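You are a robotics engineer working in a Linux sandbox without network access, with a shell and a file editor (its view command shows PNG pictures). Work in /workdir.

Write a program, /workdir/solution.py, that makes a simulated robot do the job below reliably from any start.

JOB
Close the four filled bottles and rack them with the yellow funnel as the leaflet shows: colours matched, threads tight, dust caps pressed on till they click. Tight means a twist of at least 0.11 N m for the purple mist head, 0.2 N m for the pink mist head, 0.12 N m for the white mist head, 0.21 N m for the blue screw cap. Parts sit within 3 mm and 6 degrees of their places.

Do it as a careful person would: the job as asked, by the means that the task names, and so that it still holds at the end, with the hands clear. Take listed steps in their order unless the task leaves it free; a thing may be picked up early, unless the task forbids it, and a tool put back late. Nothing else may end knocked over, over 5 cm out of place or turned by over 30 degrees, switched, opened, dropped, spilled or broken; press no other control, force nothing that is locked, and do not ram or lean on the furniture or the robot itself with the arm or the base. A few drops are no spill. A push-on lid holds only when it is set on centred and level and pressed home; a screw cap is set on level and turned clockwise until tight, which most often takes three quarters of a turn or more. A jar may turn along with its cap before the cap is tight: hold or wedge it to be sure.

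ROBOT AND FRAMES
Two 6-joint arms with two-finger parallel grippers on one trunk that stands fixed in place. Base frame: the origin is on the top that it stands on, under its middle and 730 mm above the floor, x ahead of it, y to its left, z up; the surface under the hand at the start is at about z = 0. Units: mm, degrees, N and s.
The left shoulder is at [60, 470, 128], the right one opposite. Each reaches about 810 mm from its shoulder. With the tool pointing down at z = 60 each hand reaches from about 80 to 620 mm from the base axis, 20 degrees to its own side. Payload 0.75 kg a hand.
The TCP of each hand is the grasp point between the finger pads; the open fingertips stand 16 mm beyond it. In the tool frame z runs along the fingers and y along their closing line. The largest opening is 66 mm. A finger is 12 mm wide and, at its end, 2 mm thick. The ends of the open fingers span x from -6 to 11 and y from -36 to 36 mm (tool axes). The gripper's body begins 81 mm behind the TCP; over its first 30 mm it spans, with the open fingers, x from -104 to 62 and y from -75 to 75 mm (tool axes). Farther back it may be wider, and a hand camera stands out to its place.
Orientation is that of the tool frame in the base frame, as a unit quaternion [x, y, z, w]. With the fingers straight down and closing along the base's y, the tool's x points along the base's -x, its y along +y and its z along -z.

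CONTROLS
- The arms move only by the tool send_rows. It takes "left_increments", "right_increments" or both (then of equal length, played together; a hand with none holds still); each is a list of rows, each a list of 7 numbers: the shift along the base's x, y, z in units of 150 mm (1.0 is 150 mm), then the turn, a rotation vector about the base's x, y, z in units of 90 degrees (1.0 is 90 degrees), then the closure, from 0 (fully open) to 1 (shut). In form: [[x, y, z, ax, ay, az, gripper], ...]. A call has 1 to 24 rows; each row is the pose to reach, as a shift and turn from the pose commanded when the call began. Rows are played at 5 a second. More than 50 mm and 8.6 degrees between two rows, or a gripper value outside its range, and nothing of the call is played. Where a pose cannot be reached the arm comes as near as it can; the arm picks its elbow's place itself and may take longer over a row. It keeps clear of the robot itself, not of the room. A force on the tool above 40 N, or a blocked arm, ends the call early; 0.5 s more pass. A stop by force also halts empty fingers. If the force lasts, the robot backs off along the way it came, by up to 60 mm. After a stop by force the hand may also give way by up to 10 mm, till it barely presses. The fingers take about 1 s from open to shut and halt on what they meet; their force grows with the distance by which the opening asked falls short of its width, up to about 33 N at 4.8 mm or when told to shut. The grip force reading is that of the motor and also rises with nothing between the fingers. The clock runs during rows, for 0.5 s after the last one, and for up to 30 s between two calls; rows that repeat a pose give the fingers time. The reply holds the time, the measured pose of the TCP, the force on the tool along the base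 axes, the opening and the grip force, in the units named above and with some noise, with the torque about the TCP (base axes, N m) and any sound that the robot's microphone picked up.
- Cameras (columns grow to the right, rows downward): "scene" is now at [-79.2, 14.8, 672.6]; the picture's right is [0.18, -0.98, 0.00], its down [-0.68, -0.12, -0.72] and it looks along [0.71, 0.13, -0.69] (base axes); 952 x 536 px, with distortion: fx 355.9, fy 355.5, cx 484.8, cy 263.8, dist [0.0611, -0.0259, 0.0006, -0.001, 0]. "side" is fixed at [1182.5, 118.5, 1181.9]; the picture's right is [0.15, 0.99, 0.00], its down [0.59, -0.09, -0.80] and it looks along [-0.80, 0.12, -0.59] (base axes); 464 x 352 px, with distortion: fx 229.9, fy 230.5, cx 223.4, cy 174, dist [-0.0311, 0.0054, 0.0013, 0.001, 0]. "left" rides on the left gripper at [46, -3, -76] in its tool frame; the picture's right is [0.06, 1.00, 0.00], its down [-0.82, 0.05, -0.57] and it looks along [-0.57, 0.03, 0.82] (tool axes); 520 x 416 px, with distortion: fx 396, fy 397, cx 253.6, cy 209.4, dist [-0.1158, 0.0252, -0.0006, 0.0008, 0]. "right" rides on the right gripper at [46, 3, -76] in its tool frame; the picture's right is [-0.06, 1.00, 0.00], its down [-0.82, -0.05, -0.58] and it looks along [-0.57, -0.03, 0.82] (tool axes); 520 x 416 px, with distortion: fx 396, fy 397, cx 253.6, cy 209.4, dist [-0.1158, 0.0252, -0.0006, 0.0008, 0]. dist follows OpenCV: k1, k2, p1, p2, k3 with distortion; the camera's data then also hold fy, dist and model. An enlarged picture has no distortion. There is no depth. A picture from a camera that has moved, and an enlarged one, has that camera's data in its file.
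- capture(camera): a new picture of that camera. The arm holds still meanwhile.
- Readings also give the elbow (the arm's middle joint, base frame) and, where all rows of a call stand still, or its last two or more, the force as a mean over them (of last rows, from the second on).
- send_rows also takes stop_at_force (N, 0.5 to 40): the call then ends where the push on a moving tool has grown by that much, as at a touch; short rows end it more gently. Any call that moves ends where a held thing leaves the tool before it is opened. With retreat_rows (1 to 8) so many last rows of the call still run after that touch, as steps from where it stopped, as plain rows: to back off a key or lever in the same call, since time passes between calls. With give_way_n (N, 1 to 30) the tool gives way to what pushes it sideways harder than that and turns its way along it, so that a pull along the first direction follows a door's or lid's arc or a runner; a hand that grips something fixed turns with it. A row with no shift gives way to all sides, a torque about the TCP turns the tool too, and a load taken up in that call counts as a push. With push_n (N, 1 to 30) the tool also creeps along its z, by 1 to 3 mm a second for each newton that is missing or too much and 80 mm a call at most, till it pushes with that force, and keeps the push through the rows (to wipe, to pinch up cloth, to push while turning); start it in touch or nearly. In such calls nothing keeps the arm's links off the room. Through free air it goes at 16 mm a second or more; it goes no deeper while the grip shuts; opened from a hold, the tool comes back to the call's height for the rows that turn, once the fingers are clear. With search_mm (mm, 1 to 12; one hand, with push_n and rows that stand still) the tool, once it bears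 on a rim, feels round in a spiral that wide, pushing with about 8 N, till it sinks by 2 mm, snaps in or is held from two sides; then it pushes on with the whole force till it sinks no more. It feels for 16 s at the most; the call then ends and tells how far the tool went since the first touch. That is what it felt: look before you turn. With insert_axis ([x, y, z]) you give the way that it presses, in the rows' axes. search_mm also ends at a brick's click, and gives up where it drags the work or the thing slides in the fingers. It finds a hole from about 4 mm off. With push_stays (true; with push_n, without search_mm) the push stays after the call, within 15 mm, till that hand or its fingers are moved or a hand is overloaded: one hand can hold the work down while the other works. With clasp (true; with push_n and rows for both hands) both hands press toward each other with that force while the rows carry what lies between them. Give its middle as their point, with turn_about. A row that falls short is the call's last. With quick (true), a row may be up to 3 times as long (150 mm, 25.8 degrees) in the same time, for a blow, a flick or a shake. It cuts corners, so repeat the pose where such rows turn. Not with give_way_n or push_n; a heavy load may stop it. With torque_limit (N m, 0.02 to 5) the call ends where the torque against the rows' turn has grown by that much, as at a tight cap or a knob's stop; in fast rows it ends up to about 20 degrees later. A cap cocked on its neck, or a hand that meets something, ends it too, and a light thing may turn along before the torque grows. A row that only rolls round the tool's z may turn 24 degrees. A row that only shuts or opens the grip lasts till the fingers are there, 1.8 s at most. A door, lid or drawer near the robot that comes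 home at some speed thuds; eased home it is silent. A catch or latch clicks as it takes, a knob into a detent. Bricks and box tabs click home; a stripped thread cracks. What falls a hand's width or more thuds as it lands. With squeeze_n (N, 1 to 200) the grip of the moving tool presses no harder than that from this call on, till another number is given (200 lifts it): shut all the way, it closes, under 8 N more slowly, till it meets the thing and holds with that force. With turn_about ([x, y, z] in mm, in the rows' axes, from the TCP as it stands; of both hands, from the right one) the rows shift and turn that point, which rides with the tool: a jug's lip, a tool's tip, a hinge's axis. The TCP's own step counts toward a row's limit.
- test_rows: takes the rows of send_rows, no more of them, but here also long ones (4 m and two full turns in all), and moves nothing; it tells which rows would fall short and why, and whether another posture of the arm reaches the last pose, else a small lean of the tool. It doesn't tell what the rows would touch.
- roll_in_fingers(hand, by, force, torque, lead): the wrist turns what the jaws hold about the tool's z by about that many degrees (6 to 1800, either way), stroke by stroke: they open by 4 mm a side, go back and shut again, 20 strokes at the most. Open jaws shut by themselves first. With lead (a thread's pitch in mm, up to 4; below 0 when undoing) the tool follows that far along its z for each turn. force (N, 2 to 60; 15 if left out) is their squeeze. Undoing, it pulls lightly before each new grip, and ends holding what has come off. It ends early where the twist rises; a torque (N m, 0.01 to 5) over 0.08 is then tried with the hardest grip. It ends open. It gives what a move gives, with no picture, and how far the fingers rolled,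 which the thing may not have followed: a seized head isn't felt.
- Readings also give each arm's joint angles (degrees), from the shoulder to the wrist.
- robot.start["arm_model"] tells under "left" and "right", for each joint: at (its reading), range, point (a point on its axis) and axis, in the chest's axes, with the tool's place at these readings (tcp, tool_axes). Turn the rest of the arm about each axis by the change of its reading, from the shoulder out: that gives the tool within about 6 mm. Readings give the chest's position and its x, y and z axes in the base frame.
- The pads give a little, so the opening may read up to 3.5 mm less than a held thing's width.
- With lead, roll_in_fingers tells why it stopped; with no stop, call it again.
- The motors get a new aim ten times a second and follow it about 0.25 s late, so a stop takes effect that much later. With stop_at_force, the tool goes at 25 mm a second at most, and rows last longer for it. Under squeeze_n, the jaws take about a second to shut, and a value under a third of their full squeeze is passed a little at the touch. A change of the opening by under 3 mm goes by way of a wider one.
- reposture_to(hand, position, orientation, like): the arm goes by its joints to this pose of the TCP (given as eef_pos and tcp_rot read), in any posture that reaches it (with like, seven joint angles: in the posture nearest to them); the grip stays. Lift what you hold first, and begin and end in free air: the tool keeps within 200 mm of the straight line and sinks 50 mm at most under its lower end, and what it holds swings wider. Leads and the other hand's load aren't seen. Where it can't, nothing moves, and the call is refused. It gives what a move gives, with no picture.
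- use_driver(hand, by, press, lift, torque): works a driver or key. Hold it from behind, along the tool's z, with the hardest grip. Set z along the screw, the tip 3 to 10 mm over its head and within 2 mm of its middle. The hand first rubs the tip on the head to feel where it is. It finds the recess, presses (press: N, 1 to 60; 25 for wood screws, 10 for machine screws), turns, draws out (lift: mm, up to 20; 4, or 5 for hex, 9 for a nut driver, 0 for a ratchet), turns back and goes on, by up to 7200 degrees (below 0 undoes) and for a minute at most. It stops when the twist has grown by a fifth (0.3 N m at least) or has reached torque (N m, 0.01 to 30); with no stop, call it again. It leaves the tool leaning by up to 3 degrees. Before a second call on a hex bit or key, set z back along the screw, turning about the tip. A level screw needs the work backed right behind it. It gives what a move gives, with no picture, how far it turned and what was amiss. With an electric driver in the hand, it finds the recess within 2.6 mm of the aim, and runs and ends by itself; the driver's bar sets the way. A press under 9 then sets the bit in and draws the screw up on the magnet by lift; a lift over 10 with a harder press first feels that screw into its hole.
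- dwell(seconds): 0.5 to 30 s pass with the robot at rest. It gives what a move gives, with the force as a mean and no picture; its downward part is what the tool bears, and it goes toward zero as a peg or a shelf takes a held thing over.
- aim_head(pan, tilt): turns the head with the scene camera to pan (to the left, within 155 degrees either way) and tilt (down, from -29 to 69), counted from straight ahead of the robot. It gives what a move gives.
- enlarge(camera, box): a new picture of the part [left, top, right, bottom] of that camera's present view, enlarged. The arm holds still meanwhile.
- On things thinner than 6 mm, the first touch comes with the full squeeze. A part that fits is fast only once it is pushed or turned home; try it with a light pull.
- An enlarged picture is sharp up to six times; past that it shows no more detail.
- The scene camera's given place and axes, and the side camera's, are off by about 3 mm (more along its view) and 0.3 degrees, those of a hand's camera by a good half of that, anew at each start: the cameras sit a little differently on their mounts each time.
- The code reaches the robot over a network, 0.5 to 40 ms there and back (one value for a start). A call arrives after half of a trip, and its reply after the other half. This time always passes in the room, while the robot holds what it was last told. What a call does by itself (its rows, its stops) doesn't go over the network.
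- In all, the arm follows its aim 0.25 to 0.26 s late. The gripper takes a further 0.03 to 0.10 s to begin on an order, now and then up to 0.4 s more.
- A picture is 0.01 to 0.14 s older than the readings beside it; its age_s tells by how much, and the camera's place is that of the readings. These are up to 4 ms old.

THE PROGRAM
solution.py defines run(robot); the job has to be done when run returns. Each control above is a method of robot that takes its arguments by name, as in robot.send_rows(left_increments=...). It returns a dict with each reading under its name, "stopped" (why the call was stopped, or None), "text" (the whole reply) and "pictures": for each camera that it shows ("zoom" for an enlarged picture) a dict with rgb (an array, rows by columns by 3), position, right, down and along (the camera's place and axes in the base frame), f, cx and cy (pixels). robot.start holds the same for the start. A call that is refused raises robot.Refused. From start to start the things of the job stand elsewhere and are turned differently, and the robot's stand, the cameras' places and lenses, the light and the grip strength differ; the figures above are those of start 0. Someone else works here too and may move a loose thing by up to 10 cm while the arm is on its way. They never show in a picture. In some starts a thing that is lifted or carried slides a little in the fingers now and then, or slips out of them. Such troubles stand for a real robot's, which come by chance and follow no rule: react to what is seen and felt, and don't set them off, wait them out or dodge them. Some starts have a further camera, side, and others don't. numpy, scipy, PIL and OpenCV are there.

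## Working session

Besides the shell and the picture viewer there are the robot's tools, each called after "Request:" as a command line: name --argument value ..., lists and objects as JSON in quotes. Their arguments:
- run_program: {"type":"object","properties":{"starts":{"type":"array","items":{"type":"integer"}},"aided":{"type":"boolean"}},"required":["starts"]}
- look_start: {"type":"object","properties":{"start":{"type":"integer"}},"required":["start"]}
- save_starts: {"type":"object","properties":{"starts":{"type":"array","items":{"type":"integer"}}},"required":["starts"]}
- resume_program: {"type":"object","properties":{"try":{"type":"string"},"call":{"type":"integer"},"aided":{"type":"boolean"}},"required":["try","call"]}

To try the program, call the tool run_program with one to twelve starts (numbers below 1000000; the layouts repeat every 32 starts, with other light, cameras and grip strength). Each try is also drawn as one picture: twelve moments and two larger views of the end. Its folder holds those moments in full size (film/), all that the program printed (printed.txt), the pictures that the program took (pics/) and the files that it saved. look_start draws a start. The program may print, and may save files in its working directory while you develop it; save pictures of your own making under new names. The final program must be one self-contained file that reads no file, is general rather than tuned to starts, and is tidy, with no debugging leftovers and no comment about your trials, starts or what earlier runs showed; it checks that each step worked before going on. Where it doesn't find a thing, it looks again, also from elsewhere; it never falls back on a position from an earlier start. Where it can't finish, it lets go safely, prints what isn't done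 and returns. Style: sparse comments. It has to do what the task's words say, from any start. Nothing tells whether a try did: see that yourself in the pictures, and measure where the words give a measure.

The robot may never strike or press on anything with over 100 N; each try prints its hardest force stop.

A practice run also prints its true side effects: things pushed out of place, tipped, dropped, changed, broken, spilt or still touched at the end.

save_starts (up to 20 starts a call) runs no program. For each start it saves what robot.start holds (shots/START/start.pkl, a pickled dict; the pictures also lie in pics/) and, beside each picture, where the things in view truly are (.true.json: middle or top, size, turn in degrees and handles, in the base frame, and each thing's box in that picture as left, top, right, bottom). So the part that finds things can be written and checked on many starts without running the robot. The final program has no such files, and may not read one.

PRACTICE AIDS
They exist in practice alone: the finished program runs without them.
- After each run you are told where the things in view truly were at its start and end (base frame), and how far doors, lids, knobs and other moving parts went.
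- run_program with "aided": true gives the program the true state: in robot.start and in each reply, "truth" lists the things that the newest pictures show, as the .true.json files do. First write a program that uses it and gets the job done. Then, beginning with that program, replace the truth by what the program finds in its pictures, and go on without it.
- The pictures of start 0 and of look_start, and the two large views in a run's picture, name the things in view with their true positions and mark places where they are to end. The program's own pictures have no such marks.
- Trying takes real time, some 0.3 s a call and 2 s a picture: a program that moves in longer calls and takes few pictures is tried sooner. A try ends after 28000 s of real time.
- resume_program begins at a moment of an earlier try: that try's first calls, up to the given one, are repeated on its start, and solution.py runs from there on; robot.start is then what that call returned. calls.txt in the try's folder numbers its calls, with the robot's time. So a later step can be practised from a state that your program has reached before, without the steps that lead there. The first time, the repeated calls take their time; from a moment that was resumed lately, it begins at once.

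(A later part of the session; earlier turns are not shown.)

```bash
cd /workdir && cat src/00_head.py src/10_arm.py src/30_bot.py
```

```text
"""Racks and closes four bottles in the leaflet's order. Units: mm, radians, N."""
import collections
import itertools

import cv2
import numpy as np
from scipy.linalg import eigh
from scipy.sparse.csgraph import dijkstra
from scipy.spatial import cKDTree
from scipy.spatial.transform import Rotation

UP = np.array([0.0, 0.0, 1.0])
DOWN = np.diag([-1.0, 1.0, -1.0])
rad = np.radians


class Trouble(Exception):
    """A step did not work."""


class Lost(Trouble):
    """A part is not where it should be."""


class Misfit(Trouble):
    """A part does not go onto its seat."""


def norm(v):
    return np.linalg.norm(v, axis=-1)


def unit(v):
    v = np.asarray(v, float)
    return v / (norm(v)[..., None] + 1e-12)


def vec(*v):
    return np.array(v, float)


def flip(R):
    return np.swapaxes(R, -1, -2)


def apply(R, v):
    return (R @ np.asarray(v, float)[..., None])[..., 0]


def turn(w):
    w = np.array(w, float)
    return Rotation.from_rotvec(w.reshape(-1, 3)).as_matrix().reshape(w.shape + (3,))


def turn_of(R):
    return Rotation.from_matrix(R.reshape(-1, 3, 3)).as_rotvec().reshape(R.shape[:-1])


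def about(axis, angle):
    angle = np.asarray(angle, float)
    i, j = (axis + 1) % 3, (axis + 2) % 3
    R = np.zeros(angle.shape + (3, 3))
    R[..., axis, axis] = 1
    R[..., i, i] = R[..., j, j] = np.cos(angle)
    R[..., j, i] = np.sin(angle)
    R[..., i, j] = -R[..., j, i]
    return R


def swing(a, b):
    """The least rotation that takes direction a to direction b."""
    w = np.cross(a, b)
    return turn(unit(w) * np.arctan2(norm(w), np.sum(a * b, -1))[..., None])


def angle_between(a, b):
    return np.degrees(np.arccos(np.clip(np.sum(unit(a) * unit(b), -1), -1, 1)))


# ---------------------------------------------------------------- arms

JOINTS = [0, 1, 3, 4, 5, 6]
# Expected size of each error: joint zeros, sag, camera place and turn, shoulder place and tilt, links.
ERROR_SIZE = np.r_[rad([2, 2, 2, 4, 3, 4]), rad([0.15, 0.3, 1, 1]), [1.5] * 3, rad([0.2] * 3),
                   8, 8, 1, rad([0.2, 0.2]), 0.5, 0.5]
STIFFNESS = vec(4, 5.8, 4.2, 2.5, 3, 0.25) / rad(1)


class Arm:
    """Kinematics of one arm, with the errors of its readings learnt from its camera."""

    def __init__(self, name, start):
        self.name = name
        model = start["arm_model"][name]
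        point, axis = np.array(model["point"])[JOINTS], np.array(model["axis"])[JOINTS]
        at = rad(model["at"])[JOINTS]
        self.shoulder = point[1] + start["chest position"]
        self.upper = np.linalg.norm(point[2] - point[1])
        self.fore = np.linalg.norm(point[4] - point[2])
        self.hand = np.linalg.norm(model["tcp"] - point[4])
        self.crank = np.arccos((point[2] - point[1])[2] / self.upper)
        self.crank *= np.sign(np.cross(UP, point[2] - point[1]) @ axis[1])
        self.crank -= at[1]
        self.limits = rad(model["range"])[JOINTS]
        self.errors = np.zeros(len(ERROR_SIZE))
        self.doubt = np.diag(ERROR_SIZE ** 2)
        self.sightings = []
        self.mounts = []
        self.closure = 0.0
        self.stickiness, self.heading = np.ones(6), np.zeros(6)
        self.read(start)
        self.sense_command()
        self.held = self.hold = self.grip = self.origin = None
        self.note_mount(start["pictures"][name])

    def read(self, reply):
        self.read_p = np.array(reply[self.name + "_eef_pos"], float)
        self.read_R = Rotation.from_quat(reply[self.name + "_tcp_rot"]).as_matrix()
        self.q = self.solve(self.read_p, self.read_R)[0]
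        self.gap = reply[self.name + "_finger_gap"]
        self.force = vec(*reply[self.name + "_wrist_force"])
        self.torque = vec(*reply[self.name + "_torque"])

    def sense_command(self):
        """Reckons what the motors are aiming at from how hard they work."""
        self.command = self.q - self.give(self.q)[1] - self.strain(self.q, self.force, self.torque)

    def note_mount(self, picture):
        axes = np.array([picture["right"], picture["down"], picture["along"]]).T
        self.mounts.append((self.read_R.T @ (picture["position"] - self.read_p), self.read_R.T @ axes))
        self.mount_p = np.mean([m[0] for m in self.mounts], 0)
        self.mount_R = Rotation.from_matrix([m[1] for m in self.mounts]).mean().as_matrix()

    def chain(self, q, longer=np.zeros(2)):
        """Tool place and axes, elbow, wrist and the six joint axes for ideal joints."""
        R0 = about(2, q[..., 0])
        upper = apply(R0 @ about(1, q[..., 1] + self.crank), UP) * (self.upper + longer[..., :1])
        R2 = R0 @ about(1, q[..., 1] + q[..., 2])
        elbow = self.shoulder + upper
        wrist = elbow + R2[..., 2] * (self.fore + longer[..., 1:])
        R3 = R2 @ about(2, q[..., 3])
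        R = R3 @ about(1, q[..., 4]) @ about(2, q[..., 5])
        axes = np.stack([R0[..., 2], R0[..., 1], R0[..., 1], R2[..., 2], R3[..., 1], R[..., 2]], -2)
        return wrist + R[..., 2] * self.hand, R, elbow, wrist, axes

    def solve(self, p, R):
        """Ideal joints for a tool pose, and how far (radians) they stay inside their limits."""
        w = p - R[..., 2] * self.hand - self.shoulder
        reach = (np.sum(w * w, -1) - self.upper ** 2 - self.fore ** 2) / (2 * self.upper * self.fore)
        bend = np.arccos(np.clip(reach, -1, 1))
        q0 = np.arctan2(w[..., 1], w[..., 0])
        q1 = (np.arctan2(norm(w[..., :2]), w[..., 2]) - self.crank
              - np.arctan2(self.fore * np.sin(bend), self.upper + self.fore * np.cos(bend)))
        q2 = bend + self.crank
        M = flip(about(2, q0) @ about(1, q1 + q2)) @ R
        q = np.stack([q0, q1, q2, np.arctan2(M[..., 1, 2], M[..., 0, 2]),
                      np.arccos(np.clip(M[..., 2, 2], -1, 1)), np.arctan2(M[..., 2, 1], -M[..., 2, 0])], -1)
        room = np.minimum(q - self.limits[:, 0], self.limits[:, 1] - q).min(-1)
        return q, np.minimum(np.minimum(room, q[..., 4] - rad(15)), bend - rad(14))

    def moments(self, q):
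        """Rough gravity torques on shoulder, elbow, forearm roll and wrist."""
        p, R, elbow, wrist, axes = self.chain(q)
        weights = [(8, (self.shoulder + elbow) / 2), (8.5, (elbow + wrist) / 2), (8.5, p + apply(R, [0, 0, -100]))]
        out = []
        for j, pivot, first in (1, self.shoulder, 0), (2, elbow, 1), (3, wrist, 2), (4, wrist, 2):
            out.append(sum(w * np.sum(np.cross(UP, c - pivot) * axes[..., j, :], -1) for w, c in weights[first:]))
        return np.stack(out, -1) / 1000

    def give(self, q):
        """How far each joint sticks behind its command, and how far it droops."""
        load = np.insert(self.moments(q), [0, 4], 0, -1)
        stick = vec(0.18, 0.5, 0.42, 0.13, 0.21, 0.2) + vec(0, 0.09, 0, 0.1, 0, 0) * np.abs(load)
        return rad(stick * self.stickiness), rad(vec(0, 0.155, 0.08, 0.45, 0.1, 0) * load)

    def strain(self, q, force, torque=np.zeros(3)):
        """How far the commands must lie beyond the joints for the tool to push like this."""
        p, _, elbow, wrist, axes = self.chain(q)
        pivots = np.stack(np.broadcast_arrays(self.shoulder, self.shoulder, elbow, wrist, wrist, wrist), -2)
        return np.sum(axes * (np.cross(p[..., None, :] - pivots, force) / 1000 + torque), -1) / STIFFNESS

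    def true(self, q, errors=None):
        """Where the tool really is when the joints read q."""
        e = self.errors if errors is None else errors
        sag = np.insert(e[..., 6:10] * (self.moments(q) - [4.5, 3.5, 0, 0]), [0, 4], 0, -1)
        p, R = self.chain(q + e[..., :6] + sag, e[..., 21:23])[:2]
        lean = turn(np.insert(e[..., 19:21], 2, 0, -1))
        return self.shoulder + e[..., 16:19] + apply(lean, p - self.shoulder), lean @ R

    def camera(self, q, errors=None):
        e = self.errors if errors is None else errors
        p, R = self.true(q, e)
        return p + apply(R, self.mount_p + e[..., 10:13]), R @ turn(e[..., 13:16]) @ self.mount_R

    def pose(self):
        return self.true(self.q)

    def joints_for(self, p, R):
        """Readings at which the tool really is at this pose, and the room left to the limits."""
        aim_p, aim_R = p, R
        for _ in range(4):
            q, room = self.solve(aim_p, aim_R)
            got_p, got_R = self.true(q)
            aim_p, aim_R = self.chain(q)[:2]
            aim_p, aim_R = aim_p + p - got_p, R @ flip(got_R) @ aim_R
        q, room = self.solve(aim_p, aim_R)
        return q, np.where(norm(self.true(q)[0] - p) < 1, room, -1)

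    def camera_slopes(self, q):
        steps = np.diag(ERROR_SIZE * 1e-2)[:, None]
        p, R = self.camera(q)
        dp, dR = self.camera(q, self.errors + steps)
        slopes = np.concatenate([dp - p, turn_of(dR @ flip(R))], -1) / (ERROR_SIZE * 1e-2)[:, None, None]
        return p, R, slopes.transpose(1, 2, 0)

    def camera_doubt(self):
        J = self.camera_slopes(self.q[None])[2][0]
        return J @ self.doubt @ J.T

    def learn(self, p, R, information):
        """Refits the errors with one more measured camera pose."""
        slop = np.diag([0.3 ** 2] * 3 + [rad(0.06) ** 2] * 3)
        weight = np.linalg.solve(np.eye(6) + information @ slop, information)
        self.sightings.append((self.q, p, R, weight))
        q, seen_p, seen_R, weights = (np.array(v) for v in zip(*self.sightings))
        prior = np.diag(ERROR_SIZE ** -2.0)
        for step in range(5):
            p, R, J = self.camera_slopes(q)
            miss = np.concatenate([seen_p - p, turn_of(seen_R @ flip(R))], -1)
            misfit = np.einsum("ni,nij,nj->n", miss, weights, miss)
            if step < 2:
                misfit[-1] = 0
            JW = flip(J) @ (weights / (1 + misfit / 20)[:, None, None])
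            self.doubt = np.linalg.inv((JW @ J).sum(0) + prior)
            self.errors = self.errors + self.doubt @ (apply(JW, miss).sum(0) - prior @ self.errors)


# ---------------------------------------------------------------- moving

LEVERS = vec(450, 450, 330, 200, 200, 70)


def line(p0, R0, p1, R1, step=8.0):
    w = turn_of(R1 @ R0.T)
    k = np.linspace(0, 1, int(max(norm(p1 - p0) / step, norm(w) / rad(step / 3))) + 2)[1:, None]
    return p0 + (p1 - p0) * k, turn(w * k) @ R0


def joint_line(a, b, step=15.0):
    return a + (b - a) * np.linspace(0, 1, int(norm((b - a) * LEVERS) / step) + 2)[1:, None]


class Mover:
    """The robot's controls in terms of true poses, and paths that keep clear of what is known."""

    def __init__(self, robot):
        self.robot = robot
        self.reply = robot.start
        self.left, self.right = self.arms = [Arm(name, robot.start) for name in ("left", "right")]
        self.rack, self.board, self.leaflet = make_rack(), make_board(), make_leaflet()
        self.fixtures = [self.rack, self.board]
        self.furniture = [post(0, 0, 55, 700)] + [post(*arm.shoulder[:2], r, h) for arm in self.arms
                                                  for r, h in ((110, 45), (62, 150))]
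        self.wanted = [Part(name, shape) for name, shape in WANTED]
        self.parts = {part.name: part for part in self.wanted + [Part(name, shape) for name, shape in BYSTANDERS]}
        self.done = set()
        self.scene, self.casts = None, {}
        self.heard = ""
        self.random = np.random.default_rng(0)

    def call(self, control, **arguments):
        try:
            reply = getattr(self.robot, control)(**arguments)
        except self.robot.Refused as refusal:
            raise Trouble("%s was refused: %s" % (control, refusal))
        self.reply = {**self.reply, **reply}
        for arm in self.arms:
            arm.read(self.reply)
            if arm.held:
                self.carry_along(arm)
        self.heard += reply["text"]
        return reply

    def carry_along(self, arm):
        p, R = arm.pose()
        arm.held.p, arm.held.axis = p + R @ arm.grip[0], R @ arm.grip[1]

    def other(self, arm):
        return self.left if arm is self.right else self.right

    def send(self, arm, commands, **options):
        """Plays joint commands as rows; gives the reason for a stop, if any."""
        for part in np.array_split(np.array(commands), -(-len(commands) // 24)):
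            p0, R0 = arm.chain(arm.command)[:2]
            p, R = arm.chain(part)[:2]
            w = turn_of(R @ R0.T)
            for k in range(1, len(w)):
                other_way = w[k] - 2 * np.pi * unit(w[k])
                if norm(other_way - w[k - 1]) < norm(w[k] - w[k - 1]):
                    w[k] = other_way
            rows = np.c_[(p - p0) / 150, w / (np.pi / 2), np.full(len(p), arm.closure)]
            stopped = self.call("send_rows", **{arm.name + "_increments": rows.tolist()}, **options)["stopped"]
            arm.command = part[-1]
            if stopped:
                arm.sense_command()
            if arm.held and (arm.gap < 4 or "left the tool" in str(stopped)):
                part, arm.held = arm.held, None
                raise Lost("the %s has slipped out of the fingers" % part.name)
            if stopped:
                return stopped
        return None

    def follow(self, arm, path, speed=200.0, rest=True, free=True, **options):
        """Moves along joint readings, leading each joint by its friction; at rest the lead is taken back."""
        path = np.vstack([arm.q, path])
        stick, droop = arm.give(path)
        lead, run = [np.clip((arm.command + droop[0] - arm.q) / stick[0], -0.99, 0.99)], np.zeros(6)
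        for change in np.diff(path, axis=0):
            run = np.where(run * change < 0, change, run + change)
            lead.append(np.where(np.abs(run) * LEVERS > 0.3, np.sign(run), lead[-1]))
        commands = path + lead * stick - droop
        commands[0] = arm.command
        p, R = arm.chain(commands)[:2]
        cost = np.maximum(norm(np.diff(p, axis=0)) / min(speed / 5, 45),
                          norm(turn_of(R[1:] @ flip(R[:-1]))) / rad(min(2 + speed / 25, 8)))
        along = np.r_[0, np.cumsum(cost + 1e-6)]
        count = int(np.ceil(along[-1]))
        marks = np.linspace(0, 1, count + 1)[1:] if count < 3 else np.arange(0.5, count + 1).clip(0, count) / count
        rows = list(np.array([np.interp(marks * along[-1], along, c) for c in commands.T]).T)
        if rest:
            rows += [rows[-1], rows[-1] - lead[-1] * stick[-1]]
        stopped = self.send(arm, rows, **options)
        if free and not stopped and (not rest or abs(arm.force[2]) < 5):
            moved = np.abs(lead[-1]) == 1
            short = (path[-1] - arm.q) * lead[-1]
            if rest and np.abs(path - path[0]).max() < rad(8):
                turned = moved & (lead[-1] * arm.heading < 0)
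                arm.stickiness = np.clip(arm.stickiness + turned * (0.15 * short / stick[-1]).clip(-0.1, 0.1), 0.6, 1.6)
            arm.command = arm.command - moved * short * lead[-1]
            arm.heading = np.where(moved, lead[-1], arm.heading)
        return stopped

    def straight(self, arm, p, R, speed=120.0, **options):
        path, room = arm.joints_for(*line(*arm.pose(), p, R))
        if room[-1] < 0 or np.abs(np.diff(np.vstack([arm.q, path]), axis=0)).max() > rad(25):
            raise Trouble("the %s hand cannot move straight there" % arm.name)
        return self.follow(arm, path, speed, **options)

    def glide(self, arm, p, R, speed=120.0, **options):
        """A straight move that should meet nothing."""
        stopped = self.straight(arm, p, R, speed, **options)
        if stopped:
            raise Trouble("the %s hand was stopped: %s" % (arm.name, stopped))

    def settle(self, arm, p, R, within=0.8, tries=4, beyond=np.zeros(3)):
        """Corrects the pose with the fewest joints, till the tool's point 'beyond' is within the tolerances."""
        weight = np.r_[np.min(within) / np.broadcast_to(within, 3), 50, 50, 50]
        for _ in range(tries):
            now_p, now_R = arm.pose()
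            miss = np.r_[p - now_p + (R - now_R) @ beyond, turn_of(R @ now_R.T)] * weight
            if norm(miss[:3]) < np.min(within) and norm(miss[3:]) < 1:
                break
            near_p, near_R = arm.true(arm.q + np.diag(1 / LEVERS))
            J = (np.c_[near_p - now_p + (near_R - now_R) @ beyond, turn_of(near_R @ now_R.T)] * weight).T
            used = vec(*itertools.product((0, 1), repeat=6))[1:]
            steps = apply(np.linalg.pinv(J * used[:, None], 1e-3), miss)
            cost = norm(steps @ J.T - miss) ** 2 + used @ vec(0.15, 0.3, 0.2, 0.1, 0.1, 0.02) + 0.01 * norm(steps) ** 2
            self.follow(arm, [arm.q + steps[cost.argmin()] / LEVERS])

    def bear(self, arm, push, q=None, rows=2):
        """Has the tool push with this force (none: relax) where it is, or at the readings q."""
        arm.sense_command()
        q = arm.q if q is None else q
        aim = q - arm.give(q)[1] + arm.strain(q, push)
        ramp = arm.command + (aim - arm.command) * np.linspace(0, 1, rows + 1)[1:, None]
        return self.send(arm, list(ramp) + [aim])

    def roll(self, arm, to, step=22.0, sink=0.0, **options):
        """Turns the last joint to an angle (degrees) while the tool sinks along its axis."""
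        p, R = arm.chain(arm.q)[:2]
        change = arm.solve(p + R[:, 2] * sink, R)[0] - arm.q
        change[5] = rad(to) - arm.command[5]
        k = np.linspace(0, 1, int(abs(change[5]) / rad(step)) + 2)[1:, None]
        return self.send(arm, arm.command + change * k, **options)

    def fingers(self, arm, gap, **options):
        arm.closure = float(np.clip(1 - gap / 66, 0, 1))
        self.send(arm, [arm.command], **options)

    def placed(self):
        return [part for part in self.parts.values() if part.p is not None]

    def obstacles(self, arm, skip=()):
        other = self.other(arm)
        known = self.fixtures + [self.leaflet] + self.furniture + self.placed()
        return [k for k in known if k not in skip and k is not arm.held] + [Balls(*arm_balls(other, other.q, other.gap))]

    def hand_room(self, arm, q, gap, obstacles):
        X, radii = arm_balls(arm, q, gap)
        return np.minimum(clearance(X, radii, obstacles), arm_room(X))

    def load_room(self, arm, q, obstacles):
        p, R = arm.true(q)
        skin = arm.held.shape.skin @ frame(arm.grip[1]).T + arm.grip[0]
        return clearance(p[..., None, :] + skin @ flip(R), 0, obstacles)

    def route(self, arm, goal):
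        """A clear way through joint space, on which a held bottle stays upright."""
        obstacles = self.obstacles(arm)
        gap = max(arm.gap, 66 * (1 - arm.closure))
        ends = np.array([arm.q, goal])
        end_p, end_R = arm.true(ends)

        def room(q):
            free = self.hand_room(arm, q, gap, obstacles)
            if arm.held is None:
                return free
            tilt, allowed = (angle_between(apply(R, arm.grip[1]), UP) for R in (arm.true(q)[1], end_R))
            spills = (not arm.held.shape.opaque) & (tilt > max(15, allowed.max() + 2))
            return np.where(spills, -9, np.minimum(free, self.load_room(arm, q, obstacles)))

        end_room = room(ends)
        for want, count in (20, 120), (12, 400), (6, 800):
            nodes = self.waypoints(arm, ends, count)
            nodes = np.vstack([ends, nodes[room(nodes) > want][:20 + count // 6]])
            spans = (nodes - nodes[:, None]) * LEVERS
            cost = norm(spans) + 80
            clear = np.eye(len(nodes), dtype=bool)
            for _ in range(count // 3):
                length, after = dijkstra(cost, indices=1, return_predecessors=True)
                if length[0] > 1e5:
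                    break
                way = [0]
                while way[-1] != 1:
                    way.append(after[way[-1]])
                for a, b in zip(way, way[1:]):
                    if not clear[a, b]:
                        q = joint_line(nodes[a], nodes[b], want + 4)
                        needed = end_room - 1 + 0.12 * norm(arm.true(q)[0][:, None] - end_p)
                        spare = room(q) - np.minimum(needed.min(1), want)
                        clear[a, b] = spare.min() >= 0
                        if not clear[a, b]:
                            to_bad = ((q[spare.argmin()] - nodes) * LEVERS)[:, None]
                            k = (np.sum(to_bad * spans, -1) / (norm(spans) ** 2 + 1e-9)).clip(0, 1)
                            cost[(norm(to_bad - spans * k[..., None]) < min(1 - 2 * spare.min(), 50)) & ~clear] = 1e6
                            break
                else:
                    return nodes[way]
        raise Trouble("no clear way for the %s hand" % arm.name)

    def waypoints(self, arm, ends, count):
        """Joints for poses above both ends, and for random ones between them."""
        k = np.r_[np.arange(24)[:, None] % 2, self.random.uniform(-0.2, 1.2, (count, 1)).clip(0, 1)]
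        p, R = arm.true(ends[0] + (ends[1] - ends[0]) * k)
        spread = self.random.uniform(0.1, 1, k.shape) * (np.arange(len(k)) >= 24)[:, None]
        p = p + self.random.normal((0, 0, 90), (90, 90, 60), p.shape) * spread
        lifts = np.tile(np.repeat([35, 70, 105, 140, 190, 250], 2), 2)[:, None]
        p[:24] += lifts * (UP + unit((arm.shoulder - p[:24]) * (1, 1, 0)) * np.repeat([0, 0.4], 12)[:, None])
        if arm.held is not None and not arm.held.shape.opaque:
            R[24:] = swing(apply(R[24:], arm.grip[1]), UP) @ R[24:]
        q, room = arm.joints_for(p, turn(self.random.normal(0, (0.15, 0.15, 0.5), p.shape) * spread) @ R)
        return q[room > 0]

    def travel(self, arm, goal, rest=True):
        way = self.route(arm, goal)
        for k in range(1, len(way)):
            stopped = self.follow(arm, joint_line(arm.q, way[k]), 220, rest and k == len(way) - 1)
            if stopped:
                raise Trouble("the %s hand was stopped on its way: %s" % (arm.name, stopped))

    def parking(self, arm):
        return arm.shoulder + vec(220, np.sign(arm.shoulder[1]) * 30, 200)

    def fold(self, arm):
        """Parks by the joints, which also works from a posture with the elbow stretched."""
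        p = self.parking(arm)
        like = np.insert(np.degrees(arm.solve(p, DOWN)[0]), 2, 0)
        self.call("reposture_to", hand=arm.name, position=p.tolist(), orientation=[0, 1, 0, 0], like=like.tolist())
        arm.sense_command()

    def park(self, arm):
        p = self.parking(arm)
        if norm(arm.pose()[0] - p) > 40:
            self.travel(arm, arm.joints_for(p, DOWN)[0], rest=False)
```

```bash
cd /workdir && cat src/50_hands.py
```

```text
# ---------------------------------------------------------------- picking and placing

BACK, LIFT = 45, 32
# The fingertips reach down to 'low' on the part and 'depth' past its axis; they come 'slack' wider than it is.
# A lying cap can also be taken askew, so that it turns between the fingers, or by its ends.
# With a small lift, the part is drawn out from under something.
Hold = collections.namedtuple("Hold", "low width depth squeeze slack cost skew lift", defaults=(0, LIFT))
Plan = collections.namedtuple("Plan", "cost arm hold tilt yaw")
HOLDS = {SLIM: [Hold(32, 32, 12, 28, 15, 0), Hold(50, 32, 12, 28, 13, 12), Hold(80, 18, 7, 28, 15, 30)],
         STOUT: [Hold(32, 38, 12, 28, 15, 0), Hold(51, 38, 12, 28, 13, 12), Hold(82, 18, 7, 28, 15, 30)],
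         REFILL: [Hold(66, 54, 12, 28, 12, 0), Hold(88, 54, 12, 28, 12, 12), Hold(127.5, 22, 7, 28, 15, 30)],
         FUNNEL: [Hold(48, 51.5, 8, 18, 14, 0), Hold(48, 51.5, 5, 18, 11, 30, lift=5)],
         HEAD: [Hold(74.5, 21, 7, 20, 15, 0), Hold(74, 21, 3.5, 20, 12, 6)],
         DUST_CAP: [Hold(7, 19, 7, 24, 15, 0), Hold(6, 19, 4, 24, 13, 6), Hold(3, 19, 4, 24, 8, 20),
                    Hold(5, 19, 4, 24, 14, 40, 25), Hold(5, 19, 4, 24, 14, 40, -25), Hold(5, 22, 4, 24, 10, 30, 90),
                    Hold(6, 19, 4, 24, 11, 50, lift=5)],
         SCREW_CAP: [Hold(3.5, 26, 6, 30, 15, 0), Hold(1.5, 26, 3.5, 30, 13, 6), Hold(1.5, 26, 4, 24, 8, 20),
                     Hold(1.5, 26, 4, 24, 12, 40, 20), Hold(1.5, 26, 4, 24, 12, 40, -20), Hold(1.5, 15, 4, 24, 12, 30, 90),
                     Hold(1.5, 26, 4, 24, 11, 50, lift=5)]}
# Below this opening the fingers have the funnel by its cone, where it can sit askew.
PINCHED = 47.5
YAWS = rad(np.arange(-180, 180, 10))
TILTS = rad(np.arange(-140, 141, 10))


def grasp_pose(p, axis, hold, tilt, yaw):
    R = frame(axis) @ about(2, yaw) @ about(1, tilt) @ DOWN @ about(2, rad(hold.skew))
    height = hold.low + hold.depth * np.maximum(np.cos(tilt), 0) + 6 * np.abs(np.sin(tilt))
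    return p + axis * np.asarray(height)[..., None] - R[..., 2] * (16 - hold.depth), R


def opening(hold):
    return hold.width + hold.slack


def back_off(part, hold):
    """How far the hand draws back to be clear of a part."""
    return max(BACK, part.shape.height - hold.low + 6)


class Handler(Finder):
    def pose_costs(self, arm, part, at, R, hold, rise, host, margin):
        """The cost of having the open hand round a part in each of these poses, and of coming and leaving."""
        cost, joints, gap = np.full(len(at), np.inf), np.zeros((len(at), 6)), opening(hold)
        ok = np.flatnonzero(R[:, 2, 2] < 0.05)
        if len(ok):
            back = R[ok, :, 2] * back_off(part, hold)
            places = at[ok] + np.array([0 * back, -back / 2, -back, 0 * back + UP * rise / 2, 0 * back + UP * rise])
            q, room = arm.joints_for(places, np.broadcast_to(R[ok], places.shape + (3,)))
            room = np.where(np.abs(q - q[0]).max(-1) < rad(60), room, -1).min(0)
            joints[ok] = q[0]
            X, radii = arm_balls(arm, q[0], gap)
            good = (room > rad(2) * margin) & (X[..., 2].min(-1) > margin)
            good &= clearance(X, radii, [part] + [host] * (host is not None), table=False) > 2 * margin - 1
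            ok, q, room = ok[good], q[:, good], room[good]
        if len(ok):
            obstacles = self.obstacles(arm, [self.parts[part.name], host])
            X, radii = arm_balls(arm, q, gap)
            free = np.min([clearance(X[..., :TIP_POINTS, :], 0, obstacles, table=False) + 3, arm_room(X),
                           clearance(X[..., TIP_POINTS:, :], radii[TIP_POINTS:], obstacles)], (0, 1))
            cost[ok] = np.where(free > 3.5 * margin, 120 / np.maximum(free, 1) + 60 / np.degrees(room), np.inf)
        return cost, joints

    def grasp_costs(self, arm, part, hold, rise, host, tilts):
        tilt, yaw = np.meshgrid(tilts, YAWS, indexing="ij")
        at, R = grasp_pose(part.p, part.axis, hold, tilt.ravel(), yaw.ravel())
        cost, q = self.pose_costs(arm, part, at, R, hold, rise, host, self.parts[part.name].margin)
        return cost.reshape(tilt.shape), q.reshape(tilt.shape + (6,))

    def lift_for(self, part, hold):
        berth = self.berth(part)
        return max(berth.rise + 10, LIFT) if berth else hold.lift

    def picks(self, part):
        """For each hand and hold, the tilts at which it can take the part, their costs and the joints."""
        for arm, hold in itertools.product(self.arms, HOLDS[part.shape]):
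            if hold.skew and abs(part.axis[2]) > 0.2:
                continue
            tilts = TILTS[np.abs(np.abs(TILTS) - np.pi / 2) < rad(1 if hold.skew == 90 else 25 if hold.skew else 180)]
            cost, q = self.grasp_costs(arm, part, hold, self.lift_for(part, hold), None, tilts)
            k = np.isfinite(cost).any(1)
            if k.any():
                yield arm, hold, tilts[k], cost[k], q[k]

    def plan(self, part, seat, picks=None):
        """The best way for one hand to take a part to a seat, or None."""
        plans = []
        for arm, hold, tilts, pick, pick_q in self.picks(part) if picks is None else picks:
            place, place_q = self.grasp_costs(arm, part.moved(seat.p, seat.axis), hold._replace(skew=90 * (hold.skew == 90)),
                                              seat.rise + 14, seat.host, tilts)
            slant = np.abs(np.abs(tilts) - np.arccos(seat.axis[2]))
            cost = (pick[:, :, None] + place[:, None] + norm(pick_q[:, :, None] - place_q[:, None]) * 1.5
                    + (slant * 15 + (tilts > 0.2) * 6)[:, None, None] + hold.cost + 20 * part.failed.count(hold))
            t, a, _ = np.unravel_index(cost.argmin(), cost.shape)
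            plans.append(Plan(cost.min(), arm, hold, tilts[t], YAWS[a]))
        return min((plan for plan in plans if np.isfinite(plan.cost)), key=lambda plan: plan.cost, default=None)

    def pick(self, part, plan):
        arm, hold = plan.arm, plan.hold
        planned, R = grasp_pose(part.p, part.axis, hold, plan.tilt, plan.yaw)
        back = R[:, 2] * back_off(part, hold)
        self.park(self.other(arm))
        arm.hold, arm.closure = hold, 1 - opening(hold) / 66
        self.travel(arm, arm.joints_for(planned - back, R)[0])
        self.glance()
        self.confirm(part, self.look(arm))
        p, R = min((grasp_pose(part.p, part.axis, hold, plan.tilt, yaw) for yaw in rad(np.arange(360))),
                   key=lambda pose: norm(turn_of(pose[1] @ R.T)))
        if norm(p - planned) > 9:
            raise Trouble("the %s has shifted" % part.name)
        near = p - back + R[:, 2] * (17 if part.shape.opaque else 0)
        self.glide(arm, near, R)
        self.settle(arm, near, R, hold.slack / 10, 2)
        self.glide(arm, p - R[:, 2] * 2, R, 60)
        self.settle(arm, p, R, 1.0, 3)
        if norm(arm.pose()[0] - p) > 4:
            part.failed.append(hold)
            raise Trouble("the fingers did not get round the %s" % part.name)
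        self.fingers(arm, 0, squeeze_n=hold.squeeze)
        gap = arm.gap
        if not -4.5 < gap - hold.width < 3:
            raise Lost("the fingers did not close on the %s" % part.name)
        (p, R), lift = arm.pose(), self.lift_for(part, hold)
        arm.origin = self.berth(part) or Seat(part.p, axis=part.axis)
        axis = unit(part.axis @ R * ((0, 1, 0) if hold.skew == 90 else (1, 0, 1)))
        arm.held, arm.grip = part, ((part.middle() - p) @ R * (1, 0, 1) - axis * part.shape.middle, axis)
        self.glide(arm, p + UP * lift, R, 50)
        if self.check_grip(arm, self.look(arm)) > 6 or abs(arm.gap - gap) > 2.5:
            self.lower(arm, p, R, np.linspace(lift, 0, 11)[1:])
            self.let_go(arm)
            part.p, part.axis = arm.origin.p, arm.origin.axis
            self.withdraw(arm, part)
            raise Trouble("the %s slid in the fingers" % part.name)
        if lift < LIFT:
            self.glide(arm, p + UP * lift - back, R, 50)

    def check_grip(self, arm, view):
        """Measures how the part sits in the fingers; gives how far it has slid since the last look."""
        part, (p, R) = arm.held, arm.pose()
        pinch = (p + R[:, 2] * 8 - part.p) @ part.axis
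        sights, most = self.sights(part, [view], 30), 10 if part.shape is DUST_CAP else 30
        askew = 24 if part.shape is FUNNEL and arm.gap < PINCHED else 0
        slide, aside, tip, lean = vec(*itertools.product(
            np.arange(-3 - askew, 15 + part.shape.height / 4 - askew, 3), range(-6, 7, 3),
            rad(range(-most, most + 1, 5)), rad(range(-askew, askew + 1, 8)))).T
        axis = turn(R[:, 1] * tip[:, None] + R[:, 0] * lean[:, None]) @ part.axis
        foot = part.at(pinch) - axis * pinch - UP * slide[:, None] + np.cross(UP, R[:, 1]) * aside[:, None]
        paint = self.paint_score(part, foot, axis, sights, 2, 60)[0]
        prior = looseness((2.5, 1.5, 2.5), (1 + askew / 5, 5, 1), R)
        fits = [self.refine(part, sights, looseness((1.5, 1.5, 1.5), (0.7, 1.5, 0.7), R), pinch, (2.5, 1.5, 1, 0.6))]
        fits += [self.refine(part.moved(foot[k], axis[k]), sights, prior, pinch + slide[k] * part.axis[2], (2.5, 1.5, 1, 0.6))
                 for k in best_apart(paint, np.c_[slide, aside, tip * 30, lean * 30], 5, 12)]
        fit = max(fits, key=lambda fit: quality(fit) * 1.3 + 0.1 if fit is fits[0] else
                  quality(fit) * (angle_between(fit.part.axis, part.axis) < most + 5))
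        self.dbg = fit, fits  # DEV
        if quality(fit) < 0.55:
            return 0.0
        slid = norm(fit.part.middle() - part.middle())
        arm.grip = (fit.part.p - p) @ R, fit.part.axis @ R
        self.carry_along(arm)
        return slid

    def place_pose(self, arm, seat, R):
        """The tool poses, nearest to the orientations R, that have the held part on a seat."""
        R = swing(R @ arm.grip[1], seat.axis) @ R
        return seat.p - R @ arm.grip[0], R

    def aim(self, arm, seat_of, R):
        """Looks at the held part and at what it goes on; gives the tool's pose with the part seated."""
        view = self.look(arm)
        self.check_grip(arm, view)
        self.align()
        host = seat_of().host
        if host is not None:
            sights = [(view, things + [arm.held]) for view, things in self.sights(host, [view])]
            fit = self.refine(host, sights, looseness((1.2, 1.2, 0.5), (0.3, 0.3, 1)), host.shape.height, (2, 1.2, 0.8))
            if fit.edges > 0.4:
                host.p, host.axis = fit.part.p, UP
        return self.place_pose(arm, seat_of(), R)

    def lower(self, arm, p, R, heights):
        """Goes down by stages till something bears; gives the height that is left."""
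        for height in heights:
            stopped = self.straight(arm, p + UP * height, R, 50)
            if stopped or arm.pose()[0][2] - p[2] > height + 1.5 and arm.force[2] > 5:
                break
        return arm.pose()[0][2] - p[2]

    def put(self, arm, seat_of):
        """Sets the held part on its seat and keeps hold of it."""
        part, seat = arm.held, seat_of()
        at, R = self.place_pose(arm, seat, arm.pose()[1])
        at, R = self.place_pose(arm, seat, turn(YAWS[:, None] * seat.axis) @ R)
        cost, q = self.pose_costs(arm, part.moved(seat.p, seat.axis), at, R, arm.hold, seat.rise + 14, seat.host,
                                  0.3 * part.margin)
        k = np.argmin(cost + norm(q - arm.q) * 1.5)
        if not np.isfinite(cost[k]):
            raise Trouble("the %s cannot be set down as it is held" % part.name)
        self.travel(arm, arm.joints_for(at[k] + UP * (seat.rise + 14), R[k])[0])
        self.glance()
        p, R = self.aim(arm, seat_of, R[k])
        threaded = seat.host is not None and part.name in TIGHT
        mouth = seat.rise
        if part.shape is HEAD:
            self.hover(arm, p + UP * (mouth + 4), R, 1.5)
            mouth = NECK if seat.host else 0
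            self.glide(arm, p + UP * (mouth + 14), R, 60)
            p, R = self.aim(arm, seat_of, R)
        swung = unit(np.cross(UP, R[:, 1])) * (not part.shape.opaque)
        for attempt, farther in enumerate((0, 0, 2.5, -2.5, 0, 4, -4, 0, 0)):
            aside = swung * farther + about(2, attempt * 2.1)[:, 0] * 1.2 * (attempt > 1)
            if self.hook_on(arm, seat, p + aside, R, attempt) if threaded else self.drop_in(arm, mouth, p + aside, R):
                return
            self.glide(arm, p + UP * (mouth + 14), R, 60)
            p, R = self.aim(arm, seat_of, R)
        raise Misfit("the %s does not go onto its seat" % part.name)

    def drop_in(self, arm, mouth, p, R):
        """Lowers the held part through a mouth at this height over its seat; tells whether it went in."""
        funnel = arm.held.shape is FUNNEL
        probe = 7.5 if funnel else 10
        self.hover(arm, p + UP * (mouth + 3.5), R, (0.6, 0.6, 1.5) if mouth else 1.5)
        if mouth > 12 and self.lower(arm, p, R, [mouth - probe]) > mouth - 0.6 * probe:
            return False
        return (self.lower(arm, p, R, [-0.5]) < max(3.5, mouth - 10)
                and (not funnel or self.check_grip(arm, self.look(arm)) < 8))

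    def hook_on(self, arm, seat, p, R, attempt):
        """Hooks the low edge of a tipped cap behind its neck, draws it against the neck and sets it level.
        A cap that bears on the neck drags it along, so the draw is by the first joint, which keeps the height.
        The cap is tipped no farther than a dip tube has room in the bottle."""
        part, stem, way = arm.held, seat.rise - NECK, (-1) ** attempt
        rim = arm.grip[0] + arm.grip[1] * stem
        mouth = p + R @ rim + UP * NECK
        outward = (mouth - arm.shoulder) * (1, 1, 0)
        side = np.cross(UP, unit(outward)) * way
        tip = min(np.arcsin((seat.host.shape.radius - 2.3) / 72), rad(16))
        dip = (part.shape.radius - 1) * np.sin(tip)

        def pose(out, up, tipped=tip):
            Q = turn(np.cross(UP, side) * tipped) @ R
            return mouth + side * out + UP * up - Q @ rim, Q

        q, room = arm.joints_for(*pose(0, 0))
        if room < rad(1) or self.hand_room(arm, q, arm.gap, self.obstacles(arm, [seat.host])) < 1:
            return False
        for up, within in (dip + 2.5, 1.2), (dip * (0.3, 0.6, 0.45, 0.1)[attempt % 4], (1.6, 1.6, dip / 4)):
            self.glide(arm, *pose(4.5, up), 60)
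            self.settle(arm, *pose(4.5, up), within, 4, rim)
        draw = ((part.at(stem) - mouth) @ side + 4.5) / norm(outward)
        if (self.follow(arm, joint_line(arm.q, arm.q - np.eye(6)[0] * way * draw, 2), 15)
                or self.straight(arm, *pose(-3.5, -4.5, tip / 2), 20, free=False)):
            return False
        return (part.at(stem) - mouth)[2] < -0.7 and self.lower(arm, p, R, [0]) < 3

    def hover(self, arm, p, R, within):
        self.glide(arm, p, R, 80)
        self.settle(arm, p, R, within, 5, arm.grip[0])

    def let_go(self, arm):
        """Takes the load off the arm, then opens."""
        if abs(arm.force[2]) > 4:
            self.bear(arm, np.zeros(3))
        arm.held = None
        self.fingers(arm, opening(arm.hold))

    def withdraw(self, arm, part):
        p, R = arm.pose()
        self.glide(arm, p - R[:, 2] * back_off(part, arm.hold), R)
```

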